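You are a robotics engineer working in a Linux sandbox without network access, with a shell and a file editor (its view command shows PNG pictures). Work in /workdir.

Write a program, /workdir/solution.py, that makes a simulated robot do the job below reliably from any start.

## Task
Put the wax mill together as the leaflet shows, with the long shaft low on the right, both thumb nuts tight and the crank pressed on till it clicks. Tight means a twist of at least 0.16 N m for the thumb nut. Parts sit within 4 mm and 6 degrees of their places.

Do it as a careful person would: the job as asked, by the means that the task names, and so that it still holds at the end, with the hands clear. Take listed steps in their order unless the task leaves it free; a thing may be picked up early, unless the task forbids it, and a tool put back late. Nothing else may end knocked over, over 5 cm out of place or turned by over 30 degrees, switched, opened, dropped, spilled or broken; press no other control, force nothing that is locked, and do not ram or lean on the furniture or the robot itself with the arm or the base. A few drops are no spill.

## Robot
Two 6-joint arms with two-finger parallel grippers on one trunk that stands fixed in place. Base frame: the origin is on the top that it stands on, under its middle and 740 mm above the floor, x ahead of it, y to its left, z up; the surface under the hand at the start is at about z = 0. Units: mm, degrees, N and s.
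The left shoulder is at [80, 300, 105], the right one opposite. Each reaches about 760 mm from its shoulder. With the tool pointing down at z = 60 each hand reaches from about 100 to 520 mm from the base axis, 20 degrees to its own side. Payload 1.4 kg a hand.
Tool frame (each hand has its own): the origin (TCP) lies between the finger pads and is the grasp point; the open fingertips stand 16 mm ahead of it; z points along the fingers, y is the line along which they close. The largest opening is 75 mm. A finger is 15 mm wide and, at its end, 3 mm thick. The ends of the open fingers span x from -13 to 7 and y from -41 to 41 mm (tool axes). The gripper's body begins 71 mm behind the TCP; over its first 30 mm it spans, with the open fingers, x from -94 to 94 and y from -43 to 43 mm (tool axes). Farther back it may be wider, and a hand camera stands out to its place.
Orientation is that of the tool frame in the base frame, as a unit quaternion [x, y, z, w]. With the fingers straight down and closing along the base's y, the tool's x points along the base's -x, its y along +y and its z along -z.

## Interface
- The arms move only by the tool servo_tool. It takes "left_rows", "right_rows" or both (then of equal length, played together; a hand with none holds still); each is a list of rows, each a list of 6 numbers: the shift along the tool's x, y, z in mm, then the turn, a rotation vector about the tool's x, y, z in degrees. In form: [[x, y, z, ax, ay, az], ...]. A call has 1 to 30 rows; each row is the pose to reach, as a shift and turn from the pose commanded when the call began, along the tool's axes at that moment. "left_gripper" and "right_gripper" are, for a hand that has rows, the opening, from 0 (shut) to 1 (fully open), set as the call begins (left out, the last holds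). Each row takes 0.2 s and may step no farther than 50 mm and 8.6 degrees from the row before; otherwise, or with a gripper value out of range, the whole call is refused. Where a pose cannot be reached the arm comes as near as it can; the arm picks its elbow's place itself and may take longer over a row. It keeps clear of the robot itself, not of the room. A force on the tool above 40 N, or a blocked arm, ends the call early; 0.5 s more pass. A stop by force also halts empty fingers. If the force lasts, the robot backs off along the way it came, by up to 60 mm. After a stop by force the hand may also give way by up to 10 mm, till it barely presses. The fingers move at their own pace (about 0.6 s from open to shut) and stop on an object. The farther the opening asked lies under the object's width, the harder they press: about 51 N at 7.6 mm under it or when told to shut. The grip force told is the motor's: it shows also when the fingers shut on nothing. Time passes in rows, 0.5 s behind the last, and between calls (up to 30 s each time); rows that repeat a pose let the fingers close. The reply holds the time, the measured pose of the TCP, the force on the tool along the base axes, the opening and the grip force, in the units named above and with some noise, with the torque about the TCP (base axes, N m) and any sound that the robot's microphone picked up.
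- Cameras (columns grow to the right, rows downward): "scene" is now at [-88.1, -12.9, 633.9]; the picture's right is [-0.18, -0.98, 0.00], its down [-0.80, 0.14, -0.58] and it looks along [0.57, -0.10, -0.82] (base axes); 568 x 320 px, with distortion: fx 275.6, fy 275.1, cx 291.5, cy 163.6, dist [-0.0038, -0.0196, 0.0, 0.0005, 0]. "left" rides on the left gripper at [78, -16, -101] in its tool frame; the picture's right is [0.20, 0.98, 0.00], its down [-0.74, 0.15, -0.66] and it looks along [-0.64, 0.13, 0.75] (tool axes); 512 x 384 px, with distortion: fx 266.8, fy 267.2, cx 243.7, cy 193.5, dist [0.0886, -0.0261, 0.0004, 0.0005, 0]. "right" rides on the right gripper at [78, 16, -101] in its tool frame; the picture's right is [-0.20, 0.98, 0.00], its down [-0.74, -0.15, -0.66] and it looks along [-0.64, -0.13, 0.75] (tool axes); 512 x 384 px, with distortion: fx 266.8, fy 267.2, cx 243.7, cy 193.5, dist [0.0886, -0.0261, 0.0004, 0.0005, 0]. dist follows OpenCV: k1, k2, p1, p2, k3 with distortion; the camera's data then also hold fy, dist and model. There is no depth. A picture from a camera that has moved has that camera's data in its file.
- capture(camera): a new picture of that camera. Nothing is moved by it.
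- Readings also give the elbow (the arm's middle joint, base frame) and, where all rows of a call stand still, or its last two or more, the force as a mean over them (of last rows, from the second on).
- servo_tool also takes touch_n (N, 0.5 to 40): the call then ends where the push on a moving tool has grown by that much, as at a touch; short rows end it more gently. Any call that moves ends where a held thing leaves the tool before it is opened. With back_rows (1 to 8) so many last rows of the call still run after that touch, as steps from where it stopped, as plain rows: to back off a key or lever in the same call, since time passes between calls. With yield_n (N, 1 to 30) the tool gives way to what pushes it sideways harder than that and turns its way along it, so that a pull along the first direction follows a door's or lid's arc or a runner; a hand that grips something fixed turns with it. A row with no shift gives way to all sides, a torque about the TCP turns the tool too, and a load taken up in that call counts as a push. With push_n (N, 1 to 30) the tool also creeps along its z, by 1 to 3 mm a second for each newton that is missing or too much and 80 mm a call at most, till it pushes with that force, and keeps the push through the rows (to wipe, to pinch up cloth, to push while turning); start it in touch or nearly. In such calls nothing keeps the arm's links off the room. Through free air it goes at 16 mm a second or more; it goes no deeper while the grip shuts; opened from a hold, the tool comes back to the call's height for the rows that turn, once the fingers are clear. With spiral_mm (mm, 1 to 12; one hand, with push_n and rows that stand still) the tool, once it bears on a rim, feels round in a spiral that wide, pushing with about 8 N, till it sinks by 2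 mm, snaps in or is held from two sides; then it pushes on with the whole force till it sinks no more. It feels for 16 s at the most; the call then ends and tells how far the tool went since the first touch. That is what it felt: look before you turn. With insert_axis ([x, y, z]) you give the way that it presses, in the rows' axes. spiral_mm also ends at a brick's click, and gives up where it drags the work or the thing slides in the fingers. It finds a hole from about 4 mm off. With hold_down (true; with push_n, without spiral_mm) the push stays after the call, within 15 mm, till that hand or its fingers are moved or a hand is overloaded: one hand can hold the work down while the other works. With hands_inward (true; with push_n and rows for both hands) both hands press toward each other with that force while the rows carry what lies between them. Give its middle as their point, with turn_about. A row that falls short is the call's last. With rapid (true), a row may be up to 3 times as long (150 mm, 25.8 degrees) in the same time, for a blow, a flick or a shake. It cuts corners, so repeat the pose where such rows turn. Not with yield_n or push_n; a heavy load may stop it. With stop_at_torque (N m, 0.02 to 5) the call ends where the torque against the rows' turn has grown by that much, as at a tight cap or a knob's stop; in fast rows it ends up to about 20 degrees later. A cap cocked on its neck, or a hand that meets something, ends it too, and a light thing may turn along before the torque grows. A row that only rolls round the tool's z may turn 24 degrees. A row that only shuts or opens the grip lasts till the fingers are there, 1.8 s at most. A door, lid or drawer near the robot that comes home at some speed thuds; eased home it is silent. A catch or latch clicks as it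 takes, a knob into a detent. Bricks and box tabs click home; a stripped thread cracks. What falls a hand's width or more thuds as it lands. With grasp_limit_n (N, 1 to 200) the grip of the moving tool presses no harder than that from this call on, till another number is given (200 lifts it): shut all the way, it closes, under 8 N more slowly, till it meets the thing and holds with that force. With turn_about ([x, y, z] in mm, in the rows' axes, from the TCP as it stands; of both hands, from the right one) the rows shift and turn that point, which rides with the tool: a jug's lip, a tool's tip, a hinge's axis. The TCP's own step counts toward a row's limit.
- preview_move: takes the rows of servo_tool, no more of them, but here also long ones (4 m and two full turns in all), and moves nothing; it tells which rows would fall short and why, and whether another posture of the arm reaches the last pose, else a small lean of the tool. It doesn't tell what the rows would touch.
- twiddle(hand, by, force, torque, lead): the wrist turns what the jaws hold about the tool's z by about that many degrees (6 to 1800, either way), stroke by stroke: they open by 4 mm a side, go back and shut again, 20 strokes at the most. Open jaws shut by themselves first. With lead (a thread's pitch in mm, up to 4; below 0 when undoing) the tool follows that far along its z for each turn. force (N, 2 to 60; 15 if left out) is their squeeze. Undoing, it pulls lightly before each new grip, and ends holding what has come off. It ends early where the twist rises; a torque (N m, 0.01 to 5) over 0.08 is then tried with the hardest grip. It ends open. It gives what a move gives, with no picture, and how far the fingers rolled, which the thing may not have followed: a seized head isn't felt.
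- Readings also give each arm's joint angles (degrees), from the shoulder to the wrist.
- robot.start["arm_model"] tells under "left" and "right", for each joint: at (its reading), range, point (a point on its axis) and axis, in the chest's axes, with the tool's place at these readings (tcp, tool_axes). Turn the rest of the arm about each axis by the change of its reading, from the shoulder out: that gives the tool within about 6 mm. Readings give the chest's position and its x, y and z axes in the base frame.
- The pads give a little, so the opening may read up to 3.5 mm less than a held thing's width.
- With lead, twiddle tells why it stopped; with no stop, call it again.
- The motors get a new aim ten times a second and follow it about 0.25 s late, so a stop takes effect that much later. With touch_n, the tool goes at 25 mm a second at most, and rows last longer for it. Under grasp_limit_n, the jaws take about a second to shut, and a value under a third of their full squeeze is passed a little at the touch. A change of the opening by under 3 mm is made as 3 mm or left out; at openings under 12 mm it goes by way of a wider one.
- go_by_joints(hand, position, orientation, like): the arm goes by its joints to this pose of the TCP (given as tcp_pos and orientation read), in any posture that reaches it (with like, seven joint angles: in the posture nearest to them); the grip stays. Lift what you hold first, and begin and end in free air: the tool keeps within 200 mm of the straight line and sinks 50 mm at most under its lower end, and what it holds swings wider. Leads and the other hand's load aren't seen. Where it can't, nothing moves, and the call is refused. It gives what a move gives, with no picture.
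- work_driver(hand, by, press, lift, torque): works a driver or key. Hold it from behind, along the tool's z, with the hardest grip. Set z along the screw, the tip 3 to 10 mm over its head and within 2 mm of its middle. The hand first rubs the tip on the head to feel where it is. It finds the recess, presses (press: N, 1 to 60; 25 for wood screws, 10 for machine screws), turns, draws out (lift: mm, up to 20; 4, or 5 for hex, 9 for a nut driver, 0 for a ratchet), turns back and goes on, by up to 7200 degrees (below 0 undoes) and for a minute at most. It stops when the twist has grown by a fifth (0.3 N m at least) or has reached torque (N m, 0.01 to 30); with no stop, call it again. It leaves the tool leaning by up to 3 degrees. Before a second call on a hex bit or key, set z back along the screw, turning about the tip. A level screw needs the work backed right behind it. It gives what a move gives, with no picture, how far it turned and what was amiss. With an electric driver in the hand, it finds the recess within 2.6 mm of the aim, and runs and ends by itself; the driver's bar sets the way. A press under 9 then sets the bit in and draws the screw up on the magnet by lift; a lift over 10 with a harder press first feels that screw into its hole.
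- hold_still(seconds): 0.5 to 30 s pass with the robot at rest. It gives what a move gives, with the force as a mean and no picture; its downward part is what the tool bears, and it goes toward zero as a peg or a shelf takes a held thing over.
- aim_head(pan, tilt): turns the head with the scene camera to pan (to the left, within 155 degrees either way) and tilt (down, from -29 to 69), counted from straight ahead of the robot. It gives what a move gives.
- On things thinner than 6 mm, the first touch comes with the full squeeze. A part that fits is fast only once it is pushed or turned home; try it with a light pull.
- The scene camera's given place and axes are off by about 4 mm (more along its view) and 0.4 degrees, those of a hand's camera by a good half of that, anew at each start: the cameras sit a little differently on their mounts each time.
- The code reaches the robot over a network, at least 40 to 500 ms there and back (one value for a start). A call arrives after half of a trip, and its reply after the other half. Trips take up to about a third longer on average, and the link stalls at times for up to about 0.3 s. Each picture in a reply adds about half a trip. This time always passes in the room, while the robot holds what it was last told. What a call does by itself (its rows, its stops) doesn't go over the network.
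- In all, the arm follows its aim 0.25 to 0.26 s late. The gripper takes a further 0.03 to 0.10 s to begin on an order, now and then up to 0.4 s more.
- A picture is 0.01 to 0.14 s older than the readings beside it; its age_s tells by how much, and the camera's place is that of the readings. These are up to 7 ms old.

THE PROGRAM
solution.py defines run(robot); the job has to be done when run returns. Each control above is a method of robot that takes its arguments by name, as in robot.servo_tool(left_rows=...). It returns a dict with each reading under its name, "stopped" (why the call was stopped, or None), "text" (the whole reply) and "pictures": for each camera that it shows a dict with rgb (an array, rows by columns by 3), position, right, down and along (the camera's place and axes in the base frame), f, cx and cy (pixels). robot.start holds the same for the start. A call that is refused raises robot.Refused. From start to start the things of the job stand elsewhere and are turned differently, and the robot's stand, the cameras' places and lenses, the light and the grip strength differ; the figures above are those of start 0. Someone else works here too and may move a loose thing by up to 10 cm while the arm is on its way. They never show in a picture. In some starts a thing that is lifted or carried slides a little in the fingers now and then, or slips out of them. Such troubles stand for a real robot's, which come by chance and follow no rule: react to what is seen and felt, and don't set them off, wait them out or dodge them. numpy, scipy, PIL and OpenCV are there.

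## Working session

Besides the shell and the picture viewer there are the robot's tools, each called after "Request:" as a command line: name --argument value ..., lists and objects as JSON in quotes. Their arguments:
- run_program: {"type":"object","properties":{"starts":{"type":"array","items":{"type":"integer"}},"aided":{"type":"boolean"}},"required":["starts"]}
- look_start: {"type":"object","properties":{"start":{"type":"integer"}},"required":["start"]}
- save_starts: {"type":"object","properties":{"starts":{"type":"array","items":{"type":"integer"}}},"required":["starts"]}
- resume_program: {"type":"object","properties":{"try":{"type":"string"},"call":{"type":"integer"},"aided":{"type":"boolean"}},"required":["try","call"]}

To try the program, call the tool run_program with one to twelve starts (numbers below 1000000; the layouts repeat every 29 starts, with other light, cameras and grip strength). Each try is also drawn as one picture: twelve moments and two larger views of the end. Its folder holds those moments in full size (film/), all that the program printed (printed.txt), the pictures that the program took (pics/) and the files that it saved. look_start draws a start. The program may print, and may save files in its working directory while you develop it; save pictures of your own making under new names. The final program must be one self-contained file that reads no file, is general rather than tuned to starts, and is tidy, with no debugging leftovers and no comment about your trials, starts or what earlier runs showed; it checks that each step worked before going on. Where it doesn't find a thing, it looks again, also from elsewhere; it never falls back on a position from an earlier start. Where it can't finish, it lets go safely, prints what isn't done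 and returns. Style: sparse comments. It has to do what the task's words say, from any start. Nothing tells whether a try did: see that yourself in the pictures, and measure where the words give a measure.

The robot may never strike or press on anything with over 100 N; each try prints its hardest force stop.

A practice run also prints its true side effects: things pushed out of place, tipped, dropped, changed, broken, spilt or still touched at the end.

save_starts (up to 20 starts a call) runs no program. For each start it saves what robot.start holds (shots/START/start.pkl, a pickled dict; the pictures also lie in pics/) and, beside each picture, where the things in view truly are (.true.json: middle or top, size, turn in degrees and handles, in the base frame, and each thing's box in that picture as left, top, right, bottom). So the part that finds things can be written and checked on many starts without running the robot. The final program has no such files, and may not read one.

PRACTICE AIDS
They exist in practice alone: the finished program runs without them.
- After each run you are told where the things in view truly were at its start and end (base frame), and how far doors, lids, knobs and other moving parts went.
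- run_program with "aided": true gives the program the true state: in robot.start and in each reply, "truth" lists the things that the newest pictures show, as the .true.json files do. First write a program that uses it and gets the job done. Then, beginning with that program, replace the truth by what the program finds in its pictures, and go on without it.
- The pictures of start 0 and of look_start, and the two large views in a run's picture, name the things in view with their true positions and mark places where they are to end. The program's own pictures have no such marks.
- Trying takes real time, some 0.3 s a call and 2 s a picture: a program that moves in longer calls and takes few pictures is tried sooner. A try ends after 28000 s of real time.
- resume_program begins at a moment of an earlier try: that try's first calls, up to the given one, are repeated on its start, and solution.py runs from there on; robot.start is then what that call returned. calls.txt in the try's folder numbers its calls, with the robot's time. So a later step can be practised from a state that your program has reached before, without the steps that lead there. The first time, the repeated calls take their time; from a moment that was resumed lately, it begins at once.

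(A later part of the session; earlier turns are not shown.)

```bash
cd /workdir; cat src/h_plan.py
```

```text
from g_motion import *


# ---------------------------------------------------------------- choosing grasps

@dataclasses.dataclass
class Grasp:
    T: np.ndarray
    width: float
    opening: float
    cost: float
    firm: bool

    @property
    def release(self):
        return max(self.width + 8, 27)


def grasps(width, pads, yaws, pitches, cost=0.0, rolls=(0,), gap=24, firm=True, back=8):
    """Grasps that put the middle of the fingers' ends at the pad points; only firm ones serve for fitting."""
    return [Grasp(pose(p, tool_axes(yaw, pitch, roll)) @ pose(-back * EZ), width, min(width + gap, 75),
                  cost + norm(np.subtract(p, np.mean(pads, 0))) / 12
                  + (min(abs(pitch - 20), 45) + abs(wrap(roll, 90))) / 10, firm)
            for p in pads for yaw in yaws for pitch in pitches for roll in rolls]


def row(x, ys, z):
    return [(x, y, z) for y in ys]


PITCHES, ANY_PITCH, ALL_ROUND = range(0, 46, 5), range(-35, 56, 10), np.arange(-180, 180, 7.5)
GRASPS = dict(
    trough=grasps(3, row(-27.5, range(-16, 17, 4), 37), [90, -90], range(15, 46, 5))
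    + grasps(58, row(0, (-32, -16, 0, 16, 32), 35), [90], ANY_PITCH, firm=False)
    + grasps(3, [(-8, 56.5, 35), (0, 56.5, 35)], [0, 180], range(20, 46, 5), 4, firm=False)
    + grasps(58, [(0, 40, 23), (0, 40, 10), (0, 40, 36)], [90], ALL_ROUND, 5, firm=False, back=4)
    + grasps(46, [(20, 46, 23)], [0], ALL_ROUND, 5, (-90, 90), firm=False, back=0),
    long=grasps(44, row(0, range(-18, 19, 6), -4), [-90, 90], PITCHES),
    short=grasps(44, row(0, range(-18, 19, 6), -4), [90], PITCHES),
    block=grasps(27, [(0, 0, 25)], [0], PITCHES) + grasps(27, [(-2, 0, 24)], [0], range(55, 101, 5), 3)
    + grasps(27, [(0, 0, 20)], [0], ANY_PITCH, 3, (-12, 0, 12), 16, False)
    + grasps(27, [(0, 0, 18)], [0], ALL_ROUND, 5, firm=False, back=12)
    + grasps(26, [(0, 8, 19)], [90], ALL_ROUND, 5, gap=18, firm=False, back=10),
    bridge=grasps(13.6, row(0, (-8, 0, 8), 20), [90], PITCHES) + grasps(59, [(0, 0, 20)], [0], PITCHES, 3),
    board=grasps(48, row(0, range(-48, 49, 8), 11), [90], PITCHES)
    + grasps(48, row(0, range(-70, 71, 14), 12), [90], [*ANY_PITCH, 40, 50], 4, (-6, 0, 6), 15, False),
    nut=grasps(30, [(0, 0, 14.5)], [0], PITCHES)
    + grasps(30, [(0, 0, 12.5)], [0], ANY_PITCH, 3, (-10, 0, 10), 14, False)
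    + grasps(30, [(0, 0, 16)], [0], ANY_PITCH, 5, (-20, 20), 14, False)
    + grasps(30, [(-6, 0, 14), (5, 0, 14)], [0], ANY_PITCH, 6, (-10, 0, 10), 11, False)
    + grasps(30, [(0, 0, 10)], [0], ALL_ROUND, 5, firm=False, back=11),
    crank=grasps(26, row(HANDLE_X, (-50, -42), 0), [90], PITCHES, rolls=(-15, 0, 15, 165, 180, 195), back=9)
    + grasps(26, row(HANDLE_X, (-50, -42), 0), [90, -90], ANY_PITCH, 2, (-20, 0, 20, 160, 180, 200), firm=False, back=10)
    + grasps(6, [(30, -21, 0)], [0, 180], ANY_PITCH, 3, (0, 180), firm=False, back=11))
HALF_TURN, ROLLED = spins(2, [0, 180]), spins(1, np.arange(0, 360, 10))
SYMMETRIES = dict(trough=HALF_TURN, long=ROLLED, short=np.r_[ROLLED, ROLLED @ HALF_TURN[1]], block=HALF_TURN,
                  bridge=HALF_TURN, board=HALF_TURN, nut=spins(2, np.arange(0, 360, 10)), crank=np.eye(4)[None])


@dataclasses.dataclass
class Approach:
    """The poses that a part passes on its way in, and the opened hand's ways out: shifts, or mm straight back."""
    stops: np.ndarray
    exits: list
    frame: Thing = None
    cost: float = 0.0

    @property
    def way(self):
        return self.frame.T @ self.stops if self.frame else self.stops

    @property
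    def direction(self):
        A, B = self.way[1:3, :3, 3]
        return (B - A) / norm(B - A)


@dataclasses.dataclass
class Plan:
    arm: Arm
    grasp: Grasp
    picked: np.ndarray
    approach: Approach


STANDOFF, LIFT, BACK_OUT = pose(-50 * EZ), pose(30 * EZ), [50, 30]
TIPS = (0, 12, -12, 25, -25, 40, -40)


def best_of(costs, extra, count):
    """The best index and its further cost, which is slow to work out; None if there is none."""
    found, least, further, since = None, np.inf, np.inf, 0
    for index in cheapest(costs, count):
        since += found is not None
        if costs[index] >= least or since > 25:
            break
        more = extra(*index)
        if costs[index] + more < least:
            found, least, further = index, costs[index] + more, more
    return found, further


def crowding(slack, least=1.0):
    return 9 * max(0.0, 1 / max(slack, 0.3) - 0.4) if slack > least else np.inf


def shunning(arm, tools):
    """The added cost of tool poses like those that have failed before."""
    return sum(4.0 * ((norm(tools[..., :3, 3] - T[:3, 3], axis=-1) < 40)
                      & ((tools[..., :3, :3] * T[:3, :3]).sum((-1, -2)) > 2.85)) for T in arm.shunned)


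def tipped(kind, grasp, angles):
    """Small turns about the line between the fingers, after which a part that is let go falls back on its side."""
    return np.array([turned(np.eye(4), angle * grasp.T[:3, 1], middle(kind)) for angle in angles])


def above_table(tools):
    """Whether a hand comes from above and stays off the table."""
    X = np.r_[PALM.corners, HAND["left"].corners[-8:], np.vstack([V for _, V in make_fingers(42)])]
    return ((tools[..., 2, :3] @ X.T).min(-1) + tools[..., 2, 3] > 1.5) & (tools[..., 2, 2] < -0.55)


class Planner(Mover):
    @staticmethod
    def slack(arm, stops, opening, bodies):
        """The least clearance on a straight way."""
        q, room = backward(arm.base, np.array([stops[0], *lines(stops, 8)]))
        points, least = hand_points(arm, opening), min(3.5, (room.min() - 1) / 2)
        for part in (q[::-12], *(q[k::3] for k in range(min(3, len(q))))):
            if least > -1:
                least = min(least, clearance(arm, part, points, bodies, 12).min())
        return least

    def lifts(self, kind, T, tool):
        """The tool's poses as it gets a part free of where it lies."""
        x, y, _ = apply(inv(self.frame.T) @ T, middle(kind))
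        if abs(x) > 45 or abs(y) > 95:
            return [LIFT @ tool]
        if kind == "trough":
            return [shifted(tool, 14 * EZ - out * self.frame.T[:3, 0]) for out in (0, 135)]
        return [shifted(tool, EZ * max(STUD_TOP + 6 - lowest(kind, T), 20))]

    def pick_cost(self, arm, thing, T, grasp):
        tool, least = T @ grasp.T, 3.0
        bodies = self.obstacles(arm, [thing]) + self.zones(arm, tool)
        for stops, opening, others, bonus in (([tool], grasp.opening, [(thing.shape, T)], 0.4),
                                              ([tool @ STANDOFF, tool @ pose(-14 * EZ)], grasp.opening, [], -1),
                                              ([tool, *self.lifts(thing.kind, T, tool)], grasp.width, [], 0.4)):
            if least > 1:
                least = min(least, bonus + self.slack(arm, stops, opening, bodies + others))
        return crowding(least)

    def exit_from(self, arm, thing, tool, opening, exits):
        """The freest of the ways out, with its clearance."""
        bodies, ways = self.obstacles(arm, [thing]) + self.zones(arm, tool), []
        for way in exits:
            stops = [tool @ pose(-way * EZ)] if np.isscalar(way) else [shifted(tool, v) for v in way]
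            ways.append((self.slack(arm, [tool, *stops], opening, bodies), stops))
            if ways[-1][0] > 1.5:
                break
        return max(ways, key=lambda way: way[0])

    def put_cost(self, arm, thing, approach, grasp, needed=None):
        tools, needed = approach.way @ grasp.T, needed or (0.1 if thing.hand else 1.0)
        X = np.vstack([apply(T, skin(thing.shape, 16)) for T in lines([approach.way[0], *approach.way], 20)])
        loose = [t for t in self.things if t is not thing and not t.placed and t.kind != "frame"]
        least = min([t.shape.distance(apply(inv(t.T), X), 12.0).min() / 5 for t in loose] + [3.0])
        if least > needed:
            bodies = self.obstacles(arm, [thing]) + self.zones(arm, tools[-1])
            least = min(least + 1, self.slack(arm, tools, grasp.width, bodies))
        if least > needed:
            least = min(least, 0.7 + self.exit_from(arm, thing, tools[-1], grasp.release - 2, approach.exits)[0])
        return crowding(least, needed)

    @staticmethod
    def table_costs(arm, tools):
        """How hard tool poses at the table are to come to and to leave; infinite out of reach."""
        cost, down = np.full(tools.shape[:-2], np.inf), tools[..., 2, 2] < -0.55
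        q, room = backward(arm.base, np.stack([tools[down], tools[down] @ STANDOFF, LIFT @ tools[down]]))
        room = room.min(0)
        cost[down] = np.where(room > 3, 30 / np.maximum(room, 1) + np.abs(q[0, :, 5]) / 60, np.inf)
        return cost + 8 * np.abs(tools[..., 2, 1]) + shunning(arm, tools)

    @staticmethod
    def mill_costs(arm, tools, approaches, least):
        tools = np.array([a.way for a in approaches]) @ tools[:, None, None]
        q, room = backward(arm.base, tools)
        room = room.min(-1)
        cost = 40 / np.maximum(room, 1) + np.abs(q[..., -1, 5]) / 60 + [a.cost for a in approaches]
        return np.where(room > least, cost + shunning(arm, tools[:, :, 2]), np.inf)

    def approaches(self, kind, side):
        """The ways into the mill for a part; side tells the left one of a pair from the right one."""
        up, stroke, turns = [[45 * EZ]], [], SYMMETRIES[kind][:1 if kind == "trough" else None]
        if kind == "trough":
            ways = [([(x, 0, z + tilt / 2) for x, z in ((-135, high), (0, high), (0, BASE_TOP))], rot(-EY * tilt),
                     tilt / 5 + high / 12 - 2) for tilt in (8, 12, 16) for high in (24, 42)]
            exits = [[(-7, 0, 27), (-125, 0, 27)], [(-2, 0, 28), (-125, 0, 28)]]
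        elif kind in ("long", "short"):
            ways = [([(0, 0, 205), (0, 0, 177), (0, 0, SHAFT_Z + 44 * (kind == "short"))], None, 0)]
            exits = [[(110 if kind == "long" else 70) * EZ], *BACK_OUT]
        elif kind == "block":
            ways, exits = [([(0, side * CHEEK_Y, z) for z in (190, 169, BLOCK_Z + 3)], None, 0)], up + BACK_OUT
        elif kind == "bridge":
            ways, exits = [([(0, 0, z) for z in (205, STUD_TOP + 3, BRIDGE_Z)], None, 0)], BACK_OUT + up
        elif kind == "nut":
            ways = [([(side * STUD_X, side * CHEEK_Y, z) for z in (208, STUD_TOP + 4.5, STUD_TOP - 2)], None, 0)]
            exits, stroke = BACK_OUT + up, spins(2, [-50, -100])
        elif kind == "board":
            ways = [([(PIN_X - 30, 0, 137), (PIN_X, 0, 121), (PIN_X, 0, 111)], rot(-EY * tilt), tilt / 3)
                    for tilt in (10, 13, 16, 19, 22)]
            exits = [[(-8, 0, 22), (-60, 0, 36)]]
        else:
            ways = [([(0, SHOULDER_Y - y, SHAFT_Z) for y in (45, 19, 0, -6)], rot(EY * spin), abs(spin - 90) / 30)
                    for spin in range(-60, 241, 10)]
            exits = BACK_OUT
        ways = [([pose(p, R) for p in stops] + [pose(stops[-1]) @ T for T in stroke], cost) for stops, R, cost in ways]
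        return [Approach(np.array(stops) @ S, exits, self.frame, cost) for stops, cost in ways for S in turns]

    def resting_places(self, thing, up):
        """Poses on free table where a part may be laid down, with a cost for each."""
        bodies = [(t.shape, t.T) for t in self.things if t is not thing and t.hand is None] + self.fixtures
        bodies += [(SHAPES["trough"], flat(*at[:2])) for kind, at in self.last_seen.items() if kind in self.missing()]
        turn = 360 if thing.kind in ("crank", "long") or abs(up[2]) < 1 else 1 if thing.kind == "nut" else 180
        places = np.array([flat(x, y, 0, yaw) for x in range(130, 450, 35) for y in range(-420, 421, 35)
                           for yaw in range(0, turn, 30)]) @ lying(thing.kind, up)
        X = (skin(thing.shape, 30) @ places[:, :3, :3].swapaxes(1, 2) + places[:, None, :3, 3]).reshape(-1, 3)
        room = np.min([shape.distance(apply(inv(T), X), 60.0) for shape, T in bodies], 0)
        room = room.reshape(len(places), -1).min(1)
        cost = 160 / np.maximum(room, 1) + norm(places[:, :2, 3] - self.place(thing)[:2, 3], axis=1) / 150
        return places[room > 25], cost[room > 25]

    def plan(self, thing, side, stopover=False):
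        """A plan that fits the part; else, or if a stopover is asked, one that lays it down to be gripped anew."""
        kind, options, turns = thing.kind, GRASPS[thing.kind], SYMMETRIES[thing.kind]
        if thing.hand:
            options = [dataclasses.replace(thing.grasp, T=inv(thing.T))] + options
        approaches, poses = self.approaches(kind, side), self.place(thing) @ turns
        tools, own, firm = (np.array([getattr(g, key) for g in options]) for key in ("T", "cost", "firm"))
        pick = np.array([self.table_costs(arm, poses @ tools[:, None]) for arm in self.arms])
        put = np.full((2, len(options), len(approaches)), np.inf)
        put[:, firm] = [self.mill_costs(arm, tools[firm], approaches, 1 if thing.hand else 4) for arm in self.arms]
        if thing.hand:
            pick[:] = np.inf
            pick[self.arms.index(thing.hand), 0, 0] = 0

        @functools.cache
        def picked(a, g):
            if thing.hand:
                return poses[0], 0
            k, cost = best_of(pick[a, g], lambda k: self.pick_cost(self.arms[a], thing, poses[k], options[g]), 36)
            return k and poses[k], cost

        @functools.cache
        def fitted(a, g):
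            k, cost = best_of(put[a, g], lambda k: self.put_cost(self.arms[a], thing, approaches[k], options[g]), 24)
            return k and approaches[k[0]], cost

        def both(a, g):
            return picked(a, g)[1] + fitted(a, g)[1] if np.isfinite(picked(a, g)[1]) else np.inf

        def some(among, costs, check=lambda a, g: (None, 0)):
            """A few grasps of each arm that pass the check, with their costs."""
            costs = np.where(among, own + costs.min(2), np.inf)
            found = [(a, g) for a in (0, 1) for g in itertools.islice(
                (g for g, in cheapest(costs[a], 400) if np.isfinite(check(a, g)[1])), 8)]
            return [(self.arms[a], options[g], check(a, g)[0], costs[a, g] + check(a, g)[1]) for a, g in found]

        direct = not stopover and best_of(own + pick.min(2) + put.min(2), both, 250)[0]
        if direct:
            return Plan(self.arms[direct[0]], options[direct[1]], picked(*direct)[0], fitted(*direct)[0])
        ups, tips = SIDES.get(kind, [EZ]), np.array([tipped(kind, g, TIPS[:3]) @ g.T for g in options])
        usable = np.array([above_table(lying(kind, up) @ turns[:, None, None] @ tips).any(0) for up in ups])
        takes, lays = usable[..., 0], usable.any(2)
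        takes[:, 0] &= thing.hand is None
        onward = [functools.partial(some, take, put, fitted) for take in takes]
        for _ in range(3):
            leads = np.zeros(len(options), bool)
            for up, lay, seconds in zip(ups, lays, onward):
                if seconds := seconds():
                    leads |= lay
                    firsts = some(lay, pick, picked)
                    if plan := firsts and self.plan_stopover(thing, up, firsts, seconds, TIPS[:3]):
                        return plan
            onward = [functools.partial(some, take & leads, np.zeros((2, 1, 1))) for take in takes]
        if thing.hand:
            as_it_hangs = tool_axes(0, 15)[2] @ thing.T[:3, :3]
            for up, height in [(up, 0) for up in ups] + [(as_it_hangs, 14)]:
                if plan := self.plan_stopover(thing, up, some(True, pick, picked), [], TIPS, height):
                    return plan
        raise Trouble(f"no grasp was found for the {kind}")

    def plan_stopover(self, thing, up, firsts, seconds, angles, height=0):
        """Lays a part down with one of the first grasps where one of the second ones can take it."""
        kind, turns, legs = thing.kind, SYMMETRIES[thing.kind], []
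        turns = turns[::3 if len(turns) > 2 else 1]
        for arm, grasp, picked, cost in firsts:
            tips = [(tip, abs(angle)) for tip, angle in zip(tipped(kind, grasp, angles), angles)
                    if above_table(pose(height * EZ) @ lying(kind, up) @ turns @ tip @ grasp.T).any()]
            legs += [(arm, grasp, picked, cost + angle / 3, tip) for tip, angle in tips[:2]]
        legs = sorted(legs, key=lambda leg: leg[3])[:16]
        places, spot = self.resting_places(thing, up)
        if not legs or not len(places):
            return None
        places = pose(height * EZ) @ places[:, None] @ turns

        def costs(arm, T, cost):
            return self.table_costs(arm, places @ T) + np.where(above_table(places[0] @ T), cost, np.inf)

        down = np.array([costs(arm, tip @ grasp.T, cost) for arm, grasp, _, cost, tip in legs])
        again = np.array([costs(arm, grasp.T, cost) for arm, grasp, _, cost in seconds])

        @functools.cache
        def hop(i, p):
            P = places[p, down[i, p].argmin()] @ legs[i][4]
            P = shifted(P, EZ * (height - lowest(kind, P)))
            approach = Approach(np.array([LIFT @ P, pose(4 * EZ) @ P, P]), BACK_OUT)
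            return approach, self.put_cost(legs[i][0], thing, approach, legs[i][1])

        @functools.cache
        def retaken(j, p):
            return self.pick_cost(seconds[j][0], thing, places[p, again[j, p].argmin()], seconds[j][1]) if seconds else 0

        total = down.min(2)[:, None] + (1.5 * again.min(2) if seconds else 0) + spot
        for table in (total, total + self.random.uniform(0, 12, total.shape)):
            found = best_of(table, lambda i, j, p: hop(i, p)[1] + (np.isfinite(hop(i, p)[1]) and retaken(j, p)), 200)[0]
            if found:
                return Plan(*legs[found[0]][:3], hop(found[0], found[2])[0])
```

```bash
cd /workdir; cat src/i_find.py src/j_hands.py
```

```text
from h_plan import *


# ---------------------------------------------------------------- finding things

# For each kind: its colours, the first of them telling most, and the turns on the table worth trying.
LOOKS = dict(frame=(("green",), range(-30, 31, 15)), rack=(("wood", "steel"), range(-30, 31, 15)),
             trough=(("copper",), range(0, 180, 15)), bridge=(("red",), range(0, 180, 15)),
             board=(("brown",), range(0, 180, 12)), block=(("brass",), range(0, 180, 15)),
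             crank=(("iron", "wood"), range(0, 360, 15)), nut=(("iron",), [0]),
             long=(("steel",), range(0, 360, 15)), short=(("steel",), range(0, 180, 15)))
# Iron is told from shadow by its darkness alone, so several levels of that are tried.
IRON_LEVELS = (-0.2, 0.2, 0.6, 1.1)
TABLE_LOW, TABLE_HIGH = np.array([[-130, -640], [740, 580]])
# The leaflet's print: across, up and how dark it is there.
PRINT = np.array([(y, z, 1.0) for y in (148, 50, -50, -148) for z in (108, 183)]
                 + [(160, 33, 1), (30, 42, 2), (-85, 40, 2), (-130, 40, 2), (170, 250, 1), (100, 250, 1)]
                 + [(y, z, 0) for y in (196, 99, 0, -99, -196) for z in (110, 190)]
                 + [(y, z, 0) for y in (160, 80, -20) for z in (75, 155)]
                 + [(y, 40, 0) for y in (198, 90, -35)] + [(y, 250, 0) for y in (20, -60, -140)])


SIGHTS = np.array([pose(R=tool_axes(yaw, pitch)) for yaw in range(-180, 180, 15) for pitch in range(5, 81, 15)])


def cut(image, x, y, w, h):
    return cv2.warpAffine(image, np.float32([[1, 0, -x], [0, 1, -y]]), (w, h), flags=cv2.INTER_NEAREST)


class Finder(Planner):
    def __init__(self, robot):
        super().__init__(robot)
        self.trial, self.attempt = Thing("nut", np.eye(4)), None
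        cells = np.stack(np.meshgrid(*map(np.arange, TABLE_LOW + 30, TABLE_HIGH - 20, (20, 20)), [10.0]), -1).reshape(-1, 3)
        reach = np.min([norm(cells[:, :2] - arm.base, axis=1) for arm in self.arms], 0)
        self.cells = cells[(reach > 70) & (reach < 640) & (norm(cells, axis=1) > 80)]
        self.unseen, self.hints, self.refuted = np.ones(len(self.cells), bool), [], []

    def clear(self, view, but=None):
        """The pixels that show nothing known."""
        return cv2.dilate(view.mask(self.in_view(view, but)), np.ones((5, 5))) == 0

    def sightings(self, view, kind, tumbled, but):
        """For each patch of a kind's colour, poses on the table whose silhouettes cover it, with how well they do."""
        colours, found = LOOKS[kind][0], []
        X = self.table_points(view, np.stack(np.meshgrid(*(np.arange(2, n, 4) for n in view.size)), -1).reshape(-1, 2))
        table = np.uint8(((X[:, :2] > TABLE_LOW) & (X[:, :2] < TABLE_HIGH)).all(1)).reshape(view.size[1] // 4, -1)
        clear = self.clear(view, but) & (cv2.resize(table, view.size, interpolation=cv2.INTER_NEAREST) > 0)
        for lighter in IRON_LEVELS if colours[0] == "iron" else [0]:
            likes = [np.float32(likeness(view.tint + np.float32(EZ * lighter * (colour == "iron")), colour) * clear)
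                     for colour in colours]
            patches = cv2.morphologyEx(np.uint8(likes[0] > 0.5), cv2.MORPH_OPEN, np.ones((2, 2)))
            joined = cv2.dilate(patches, np.ones((11, 11) if kind == "rack" else (3, 3)))
            _, labels, stats, _ = cv2.connectedComponentsWithStats(joined)
            found += [self.covers(view, kind, tumbled, (labels == k) & (patches > 0), likes, clear)
                      for k in np.argsort(-stats[1:, 4])[:14] + 1]
        found = sorted(filter(None, found), key=lambda tried: -tried[0][0])
        at = [apply(tried[0][1], middle(kind)) for tried in found]
        return [tried for k, tried in enumerate(found) if all(norm(at[k] - better) > 20 for better in at[:k])]

    def covers(self, view, kind, tumbled, patch, likes, clear):
        """Slides a kind's silhouette, at each of its turns, onto a patch."""
        shape, (colours, yaws), C = SHAPES[kind], LOOKS[kind], inv(view.eye.camera(view.pose))
        level, tried = min((shape.high - shape.low)[2] / 2, 50), []
        X = self.table_points(view, cv2.findNonZero(np.uint8(patch))[::3], level)
        at = np.average(X, 0, np.minimum(apply(C, X)[:, 2], 1000) ** 3)
        area = np.count_nonzero(view.mask([(shape, C @ flat(*at[:2]) @ lying(kind))], colours[:1]))
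        if not 0.15 * area < patch.sum() < 3 * area:
            return []
        turns = [(EZ, yaw) for yaw in yaws]
        if tumbled:
            turns += [(up, yaw) for up in SIDES.get(kind, ())[1:] for yaw in range(0, 360, 20)]
        worth = [2 * like - clear for like in likes]
        for up, yaw in turns:
            T = flat(*at[:2], 0, yaw) @ lying(kind, up)
            for slide in (0.5, 0.1):
                M = view.mask([(shape, C @ T)], colours)
                x, y, w, h = cv2.boundingRect(M)
                if not w:
                    break
                r = int(slide * max(w, h)) + 2
                score = sum(cv2.matchTemplate(cut(image, x - r, y - r, w + 2 * r, h + 2 * r),
                                              np.float32(M[y:y + h, x:x + w] == j + 1), cv2.TM_CCORR)
                            for j, image in enumerate(worth))
                uv = view.project(apply(C, [*apply(T, middle(kind))[:2], level]))
                ends = self.table_points(view, [uv, uv + cv2.minMaxLoc(score)[3] - r], level)
                T = shifted(T, ends[1] - ends[0])
            M = view.mask([(shape, C @ T)], colours)
            hit = np.array([like[M == j + 1].sum() for j, like in enumerate(likes)])
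            whole = np.array([(0.3 + 0.7 * clear[M == j + 1]).sum() for j in range(len(likes))]) + 1
            cover = min(hit.sum() / (whole.sum() + (patch & (M == 0)).sum()), 1.6 * (hit / whole).min())
            tried.append((cover * (0.4 + 0.6 * view.inside(view.project(apply(C @ T, skin(shape, 12)))).mean()), T))
        return sorted(tried, key=lambda t: -t[0])

    def spot(self, view, kind, tumbled, but=None):
        """Where a picture shows things of a kind that are not yet known: cover, share of edges met, pose."""
        found, others, by_head = [], self.in_view(view, but), view.eye is self.head
        for tried in self.sightings(view, kind, tumbled, but)[:4]:
            fits, count = [], 8 if kind == "block" and not by_head else 3
            for up in SIDES.get(kind, [EZ]):
                for cover, T in [t for t in tried if t[1][2, :3] @ up > 0.9][:count]:
                    if cover > max(0.3, 0.8 * tried[0][0]):
                        self.trial.kind, self.trial.shape, self.trial.T = kind, SHAPES[kind], T
                        self.assume(self.trial, planar(T, 3, 6))
                        m = self.match(view, self.trial, others)
                        unlikely = (T[2, 2] < 0.9) * (0.1 if by_head else 0.02)
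                        fits.append((m["share"] - unlikely, m["length"], on_table(kind, T @ twist(m["d"]))))
            if fits:
                share, _, T = max(fits, key=lambda fit: (fit[0] - 0.3) * fit[1])
                found.append((tried[0][0], share, T))
        return sorted(found, key=lambda f: -f[0] * f[1])

    def spot_leaflet(self, view):
        places = np.array([flat(x, y, 0, yaw) for x in range(450, 740, 8) for y in range(-560, 500, 10)
                           for yaw in range(-15, 16, 5)])
        places = inv(view.pose) @ places
        X = np.c_[PRINT[:, 1] * 138 / 265 - 96, PRINT[:, :2]]
        uv = view.project(X @ places[:, :3, :3].swapaxes(1, 2) + places[:, None, :3, 3])
        shown = view.inside(uv) & (view.sample(np.float32(self.clear(view)), uv) > 0.9)
        dark = -view.sample(cv2.GaussianBlur(view.tint[..., 2], (0, 0), 1.5), uv)
        a, b = (shown * (v - (v * shown).sum(1, keepdims=True) / (shown.sum(1, keepdims=True) + 1e-9))
                for v in (dark, PRINT[:, 2]))
        score = (a * b).sum(1) / (norm(a, axis=1) * norm(b, axis=1) + 1) * np.sqrt(shown.mean(1))
        if score.max() > 0.62:
            T = view.pose @ places[score.argmax()]
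            self.lay(Thing("leaflet", T), T, 0, 0)

    def sunk(self, shape, T, things, depth):
        """The share of a shape's surface that lies so deep in any of some things."""
        X = apply(T, skin(shape, 12))
        return np.any([X[:, 2] < -5] + [t.shape.distance(apply(inv(self.place(t)), X)) < -depth for t in things], 0).mean()

    def add(self, kind, T, view):
        """Takes a thing as found, unless something else is there or a closer look has ruled it out."""
        thing, at = Thing(kind, T), apply(T, middle(kind))
        thing.tumbled = kind in self.fallen
        taken = [apply(self.place(t), middle(kind)) for t in self.of_kind(kind)]
        taken += [p for k, p in self.refuted if k == kind and view.eye is self.head]
        others = [t for t in self.things if not thing.tumbled or LOOKS[kind][0][0] in t.shape.material]
        if any(norm(p - at) < 26 for p in taken) or self.sunk(thing.shape, T, others, 0) > 0.3:
            return
        self.lay(thing, T, 6, 8)
        self.track([view], thing, [np.zeros((6, 6))])
        if kind == "rack":
            thing.kind, thing.shape = "cradle", SHAPES["cradle"]
            for roller, seat in IN_CRADLE.items():
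                self.lay(Thing(roller, seat), thing.T @ seat, 5, 2)

    def scan(self, view):
        """Takes in the missing things that a picture shows, and notes what else may be one."""
        if view.eye is self.head and not self.of_kind("leaflet"):
            self.spot_leaflet(view)
        for kind in self.missing():
            if kind in self.missing() and (kind not in IN_CRADLE or self.of_kind("cradle")):
                sought = "rack" if kind == "cradle" else kind
                for cover, share, T in self.spot(view, sought, kind in self.fallen):
                    sight = view.pose[:3, 3] - T[:3, 3]
                    if cover * share < 0.33 or sight[2] < 0.35 * norm(sight):
                        self.hints.append((cover * share, sought, T))
                    elif kind in self.missing():
                        self.add(sought, T, view)
        X = apply(inv(view.eye.camera(view.pose)), self.cells)
        uv, open_table = view.project(X), cv2.erode(np.float32(self.clear(view)), np.ones((7, 7)))
        self.unseen &= ~((X[:, 2] > 0) & view.inside(uv, 15) & (view.sample(open_table, uv[None])[0] > 0.9))

    def scan_by_head(self, pan, tilt):
        self.call("aim_head", pan=pan, tilt=tilt)
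        self.scan(self.look(self.head))

    def vantage(self, arms, X, dislike, distances=(200, 260, 320), but=(), busy=()):
        """The arm and pose from which a hand's camera best sees some points, or None.

        dislike rates the directions of view; busy are postures of the other arm, the first of which hides the view."""
        along, tools, costs = SIGHTS[:, :3, 2], [], []
        other = self.other(arms[0])
        hiding = [(t.shape, t.T) for t in self.things if t not in but and not t.hand] + self.fixtures
        hiding += other.bodies(busy[0]) if len(busy) else []
        seen = np.mean([View.cast([(shape, pose(-x) @ T) for shape, T in hiding], -along)[0] > 300 for x in X], 0)
        outlook = np.where(seen > 0.2, dislike(along) + 10 * (1 - seen), np.inf)[:, None, None]
        cameras = (pose(np.mean(X, 0)) @ SIGHTS[:, None, None] @ spins(2, np.arange(0, 360, 20))[:, None]
                   @ np.array([pose((0, -0.12 * d, -d)) for d in distances]))
        for arm in arms:
            T = cameras @ inv(arm.mount)
            q, room = backward(arm.base, T)
            cost = norm((q - arm.joints()) * JOINT_WORTH, axis=-1) / 300 + 20 / np.maximum(room, 1)
            cost += outlook + np.array(distances) / 100 + shunning(arm, T)
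            at = T[..., :3, 3]
            inside = ((at[..., :2] > TABLE_LOW + 60) & (at[..., :2] < TABLE_HIGH - 60)).all(-1) & (at[..., 2] > 95)
            tools.append(T.reshape(-1, 4, 4))
            costs.append(np.where((room > 6) & inside, cost, np.inf).ravel())
        for a, k in cheapest(np.array(costs), 500):
            arm, T = arms[a], tools[a][k]
            q, eye = backward(arm.base, T)[0][None], (T @ arm.mount)[:3, 3]
            points, own = hand_points(arm, 75, False), [(shape, pose(-eye) @ B) for shape, B in arm.bodies(q[0])[3:]]
            if (all(clearance(arm, q, points, other.bodies(posture), 45)[0] > 35 for posture in busy)
                    and clearance(arm, q, points, self.obstacles(arm, parked=not len(busy)), 30)[0] > 22
                    and View.cast(own, (np.mean(X, 0) - eye)[None])[0][0] > 1):
                return arm, T

    def look_from(self, place):
        """Takes a camera to a place that vantage gave."""
        if not place:
            raise Trouble("no place to look from")
        self.attempt = place
        self.go(*place, 75)
        self.attempt = None
        return self.look(place[0])

    def track(self, views, thing, doubts, least=0.3, rivals=()):
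        """Follows a thing that may have moved by any of the doubts, or to a rival pose with a doubt of its own.

        Tells for each view whether the thing is there, or None if it is hidden."""
        start, states, fits, costs = self.state(), [], [], []
        solids = [t for t in self.things if t is not thing and not thing.hand]
        for k, (T, doubt) in enumerate([(None, doubt) for doubt in doubts] + list(rivals)):
            self.restore(start)
            if T is None:
                self.loosen(thing, doubt)
            else:
                thing.T = T
                self.assume(thing, doubt)
            for view in views:
                m = self.match(view, thing)
                shown = m["length"] > (25 if view.eye is self.head else 60)
                fits.append((m["share"], m["length"] * shown))
                if shown and m["share"] > 0.3:
                    self.accept(m)
            states.append(self.state())
            costs.append(0.05 * min(k, 2) + 3 * self.sunk(thing.shape, self.place(thing), solids, 3))
        share, length = np.reshape(fits, (len(states), len(views), 2)).transpose(2, 0, 1)
        best = np.argmax(((share - 0.2) * length / (length.max(0) + 100)).sum(1) - costs)
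        verdicts = [bool(s > least) if n else None for s, n in zip(share[best], length[best])]
        self.restore(states[best] if any(verdicts) else start)
        return verdicts

    def search(self, kind):
        """Looks for a missing thing with the head, then with the hands where the head saw too little."""
        self.unseen[:], self.hints = True, []
        for arm in self.arms:
            self.park(arm)
        for pan, tilt in ((-12, 50), (-55, 62), (40, 60), (-95, 69)):
            if kind in self.missing():
                self.scan_by_head(pan, tilt)
        near = self.last_seen.get(kind, np.mean([t.T[:3, 3] for t in self.things] or self.cells, 0))
        for _ in range(8):
            if kind not in self.missing():
                return
            self.hints = [h for h in self.hints if h[0] > 0.12 and h[1] == kind]
            if self.hints:
                best = max(self.hints, key=lambda h: h[0])
                target = best[2][:3, 3]
            else:
                X = self.cells[self.unseen]
                X = X[np.min([t.shape.distance(apply(inv(t.T), X)) for t in self.things], 0) > 12]
                if not len(X):
                    break
                crowd = np.exp(-norm(X[:, None] - X, axis=2) / 60).sum(1)
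                target = X[np.argmax(np.sqrt(crowd) / (norm(X - near, axis=1) + 100))]
            with contextlib.suppress(Trouble):
                self.scan(self.look_from(self.vantage(self.arms, [target + 10 * EZ], lambda along: 3 * along[:, 2])))
            self.unseen &= norm(self.cells - target, axis=1) > 45
            self.hints = [h for h in self.hints if norm(h[2][:3, 3] - target) > 40]
        if kind in self.missing():
            self.refuted = [r for r in self.refuted if r[0] != kind]
from i_find import *


# ---------------------------------------------------------------- taking and leaving parts

# How far a part may have moved in the fingers (across, between them, downward) or in the mill: hardly, a little, much.
SLIPS = [(0.3, 0.1, 0.3, 0.2, 0.5, 0.2), (1.5, 0.5, 3, 1.2, 5, 1.2), (3, 1, 9, 2.5, 14, 2.5)]
SHAKES = [spread([shift] * 3 + [turn] * 3) for shift, turn in ((0.5, 0.6), (2.5, 4), (6, 9))]
HARDEST = 200


def sample_points(thing, T, count=8):
    X = skin(thing.shape, 12)
    return apply(T, X[np.linspace(0, len(X) - 1, count).astype(int)])


class Handler(Finder):
    def calibrate(self, arm):
        """Learns the arm's errors from the frame, seen from several sides, and the camera's from the fingers."""
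        tips, seen = Thing("tips", np.eye(4)), 0
        tips.hand = arm
        self.assume(tips, spread([0.4, 0.4, 0.4, 0.1, 0.1, 0.1]))
        for x, y, z in ((0.6, 0.5, -0.6), (0.1, 0.75, -0.65), (0.8, 0.2, -0.55), (0.4, 0.4, -0.8), (0.5, 0.7, -0.5)):
            place = self.vantage([arm], apply(self.frame.T, [(0, 0, 90)]),
                                 lambda along: 8 * norm(along - (x, -arm.side * y, z), axis=1), (260, 300), [self.frame])
            view = self.look_from(place)
            m = self.match(view, tips, [])
            if m["share"] > 0.33:
                self.accept(m)
            seen += self.observe(view, self.frame)
            self.scan(view)
            if seen == 3:
                break
        if seen < 2:
            self.forget(self.frame)
            raise Trouble(f"the {arm.hand} camera does not show the frame where it should be")

    def look_at_mill(self, arm):
        """Pictures by a hand and, if it keeps watch, by the other one."""
        views = [self.look(eye) for eye in (arm, self.other(arm)) if eye is arm or eye.watching]
        for view in views:
            for thing in [self.frame] + [t for t in self.of_kind("bridge") if t.fitted]:
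                self.observe(view, thing)
        return views

    def confirm(self, arm, thing, close):
        """Looks at a part that is to be taken and follows it if it lies elsewhere."""
        view, T, kind = self.look_at_mill(arm)[0], thing.T, thing.kind
        if lowest(kind, T) > 4 and not thing.tumbled:
            if self.track([view], thing, SHAKES[:2 if kind in IN_CRADLE else 3])[0] is not False:
                return
        else:
            places = [] if close else [P for cover, _, P in self.spot(view, kind, thing.tumbled, thing) if cover > 0.3]
            places = sorted(places, key=lambda P: norm((P - T)[:3, 3]))
            rivals = [(P, planar(P, 4, 5)) for P in places[:1] if norm((P - T)[:3, 3]) < 130]
            doubts = [planar(T, 0.5, 1), planar(T, 4 if close else 12, 12)] + SHAKES[2:] * thing.tumbled
            for least in (0.45, 0.3):
                if self.track([view], thing, doubts, least, rivals)[0]:
                    return
                self.loosen(arm, 9 * np.diag(REST_SIGMA ** 2), REST)
        self.refuted.append((kind, apply(T, middle(kind))))
        self.forget(thing)
        raise Trouble(f"the {kind} is not where it was")

    def stays(self, arm, thing, turn, close):
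        """Whether a look shows a part so near to its known pose that the planned grasp still serves."""
        before = thing.T @ turn
        self.confirm(arm, thing, close)
        change = untwist(inv(before) @ thing.T @ turn)
        return norm(change[:3]) < (7 if close else 15) and norm(change[3:]) < 15

    def pick(self, thing, side):
        for _ in range(4):
            plan = thing.plan = self.plan(thing, side)
            arm, grasp, turn = plan.arm, plan.grasp, inv(thing.T) @ plan.picked
            self.attempt = arm, plan.picked @ grasp.T
            self.go(arm, plan.picked @ grasp.T @ STANDOFF, grasp.opening)
            if self.stays(arm, thing, turn, close=False):
                tool = thing.T @ turn @ grasp.T
                arm.way_out = [tool @ STANDOFF]
                self.straight(arm, tool @ pose(-14 * EZ), tool @ pose(-1.5 * EZ), step=14)
                if self.stays(arm, thing, turn, close=True):
                    self.settle(arm, thing.T @ turn @ grasp.T, 1.5, 1)
                    self.close_on(arm, thing, turn, grasp)
                    self.attempt = None
                    return
                self.withdraw(arm)
        raise Trouble(f"the {thing.kind} did not stay put")

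    def close_on(self, arm, thing, turn, grasp):
        self.grip(arm, 0, grasp_limit_n=HARDEST)
        if not max(grasp.width - 4.5, 0.4) < arm.opening < grasp.width + 3:
            self.grip(arm, grasp.opening)
            self.upset(thing)
            self.loosen(thing, planar(thing.T, 4, 8))
            raise Trouble(f"the fingers did not close on the {thing.kind}")
        off = untwist(inv(arm.true()) @ thing.T @ turn @ grasp.T) * [1, 0, 1, 0, 1, 0]
        arm.way_out = self.lifts(thing.kind, thing.T, arm.true())
        thing.T, thing.hand, thing.grasp, arm.load = twist(off) @ inv(grasp.T), arm, grasp, thing
        self.assume(thing, spread([1.5, 0.5, 1.5, 1, 2, 1], inv(thing.T)))
        self.withdraw(arm)
        self.inspect(arm)

    def inspect(self, arm, pressing=False):
        """Looks at the mill and at what a hand holds."""
        thing, tool = arm.load, arm.true()
        pads = inv(thing.T) @ pose(8 * EZ, rot(EY * np.degrees(np.arctan2(-tool[2, 0], -tool[2, 2]))))
        doubts = [spread(sigmas, pads) + spread([0, 0, 0, 0, 1.5 * sigmas[4] * (thing.kind == "crank"), 0],
                                                pose(HANDLE_X * EX)) for sigmas in SLIPS]
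        self.loosen(arm, np.diag(REST_SIGMA ** 2) * (1 if pressing else 0.1), REST)
        own, *watched = self.track(self.look_at_mill(arm), thing, doubts, 0.18)
        lost = own is False and not any(watched) or thing.kind in ("board", "bridge") and False in watched
        if lost and not pressing:
            self.upset(thing)
            raise Trouble(f"the {thing.kind} is no longer held as it was")

    def carry(self, thing, T, step=12.0):
        self.straight(thing.hand, T @ inv(thing.T), step=step)

    def align(self, thing, approach, k, within=0.7):
        """Brings a held part to one of the poses on its way, by sight."""
        for tries in range(6):
            self.inspect(thing.hand)
            held = dataclasses.replace(thing.grasp, T=inv(thing.T))
            slid = norm(apply(thing.T @ thing.grasp.T, 8 * EZ) - 8 * EZ) > 12
            if slid or not np.isfinite(self.put_cost(thing.hand, thing, approach, held, -1)):
                raise Trouble(f"the {thing.kind} has slid in the fingers")
            miss = norm(untwist(inv(approach.way[k]) @ self.place(thing)) * [1, 1, 1, 0.5, 0.5, 0.5])
            if miss < within + 0.25 * tries:
                return
            self.carry(thing, approach.way[k])
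        raise Trouble(f"the {thing.kind} could not be lined up")

    def post_watch(self, thing, approach):
        """Has the other hand's camera watch a held part, since that hides the mill from its own."""
        arm, other, tools = thing.hand, self.other(thing.hand), approach.way @ inv(thing.T)
        leaving = self.exit_from(arm, thing, tools[2], thing.grasp.release - 2, approach.exits)[1]
        own = (tools[1] @ arm.mount)[:3, 2]
        place = self.vantage([other], np.vstack([sample_points(thing, T, 6) for T in approach.way[1:3]]),
                             lambda along: 4 * np.abs(along @ own) + 3 * np.abs(along[:, 2] + 0.55),
                             busy=backward(arm.base, np.array([tools[1], *tools, *leaving]))[0])
        if place:
            try:
                self.travel(*place, 75)
                other.watching = True
            except Trouble:
                other.shunned.append(place[1])
                if not arm.load:
                    raise
                self.park(other)

    def bring(self, thing, approach):
        """Takes a held part to where it is about to touch."""
        arm, first = thing.hand, approach.way[0] @ inv(thing.T)
        self.attempt = arm, approach.way[2] @ inv(thing.T)
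        if norm((self.place(thing) - approach.way[1])[:2, 3]) < 20 and self.slack(
                arm, [arm.true(), first], arm.opening, self.obstacles(arm)) > 0.5:
            self.straight(arm, first, step=15)
        else:
            self.go(arm, first)
        self.post_watch(thing, approach)
        self.align(thing, approach, 0, 1.5 if thing.kind == "trough" else 3)
        arm.way_out = [arm.true()]
        self.carry(thing, approach.way[1])
        self.align(thing, approach, 1)
        arm.way_out.insert(0, arm.true())

    def press(self, arm, *stops, step=5.0, **options):
        """Leads the tool through poses, as far as it will go."""
        return self.play(arm, lines([arm.true(arm.aim), *stops], step), pressing=True, **options)

    def relax(self, arm):
        self.press(arm, arm.true(between(arm.read, arm.aim, 0.15)))

    def loose_hold(self, thing):
        """Notes that a part no longer moves with the hand."""
        arm, T = thing.hand, self.place(thing)
        arm.load = None
        self.attach(thing, T, [1] * 6)

    def let_go(self, thing, exits):
        arm = thing.hand
        self.loose_hold(thing)
        self.leave(arm, thing, exits)

    def leave(self, arm, thing, exits):
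        self.relax(arm)
        arm.way_out = self.exit_from(arm, thing, arm.true(), thing.grasp.release - 2, exits)[1]
        self.grip(arm, thing.grasp.release)
        self.withdraw(arm)

    def lay_down(self, thing, approach):
        arm = thing.hand
        self.attempt = arm, approach.way[2] @ inv(thing.T)
        self.go(arm, approach.way[0] @ inv(thing.T))
        self.inspect(arm, True)
        arm.way_out = [arm.true()]
        self.press(arm, shifted(arm.true(), -EZ * (lowest(thing.kind, self.place(thing)) + 3)), touch_n=20)
        self.let_go(thing, approach.exits)
        rest = on_table(thing.kind, thing.T)
        if norm(rotvec(rest @ inv(thing.T))) > 20:
            self.upset(thing)
        self.lay(thing, rest, 4, 5)
        self.attempt = None
```

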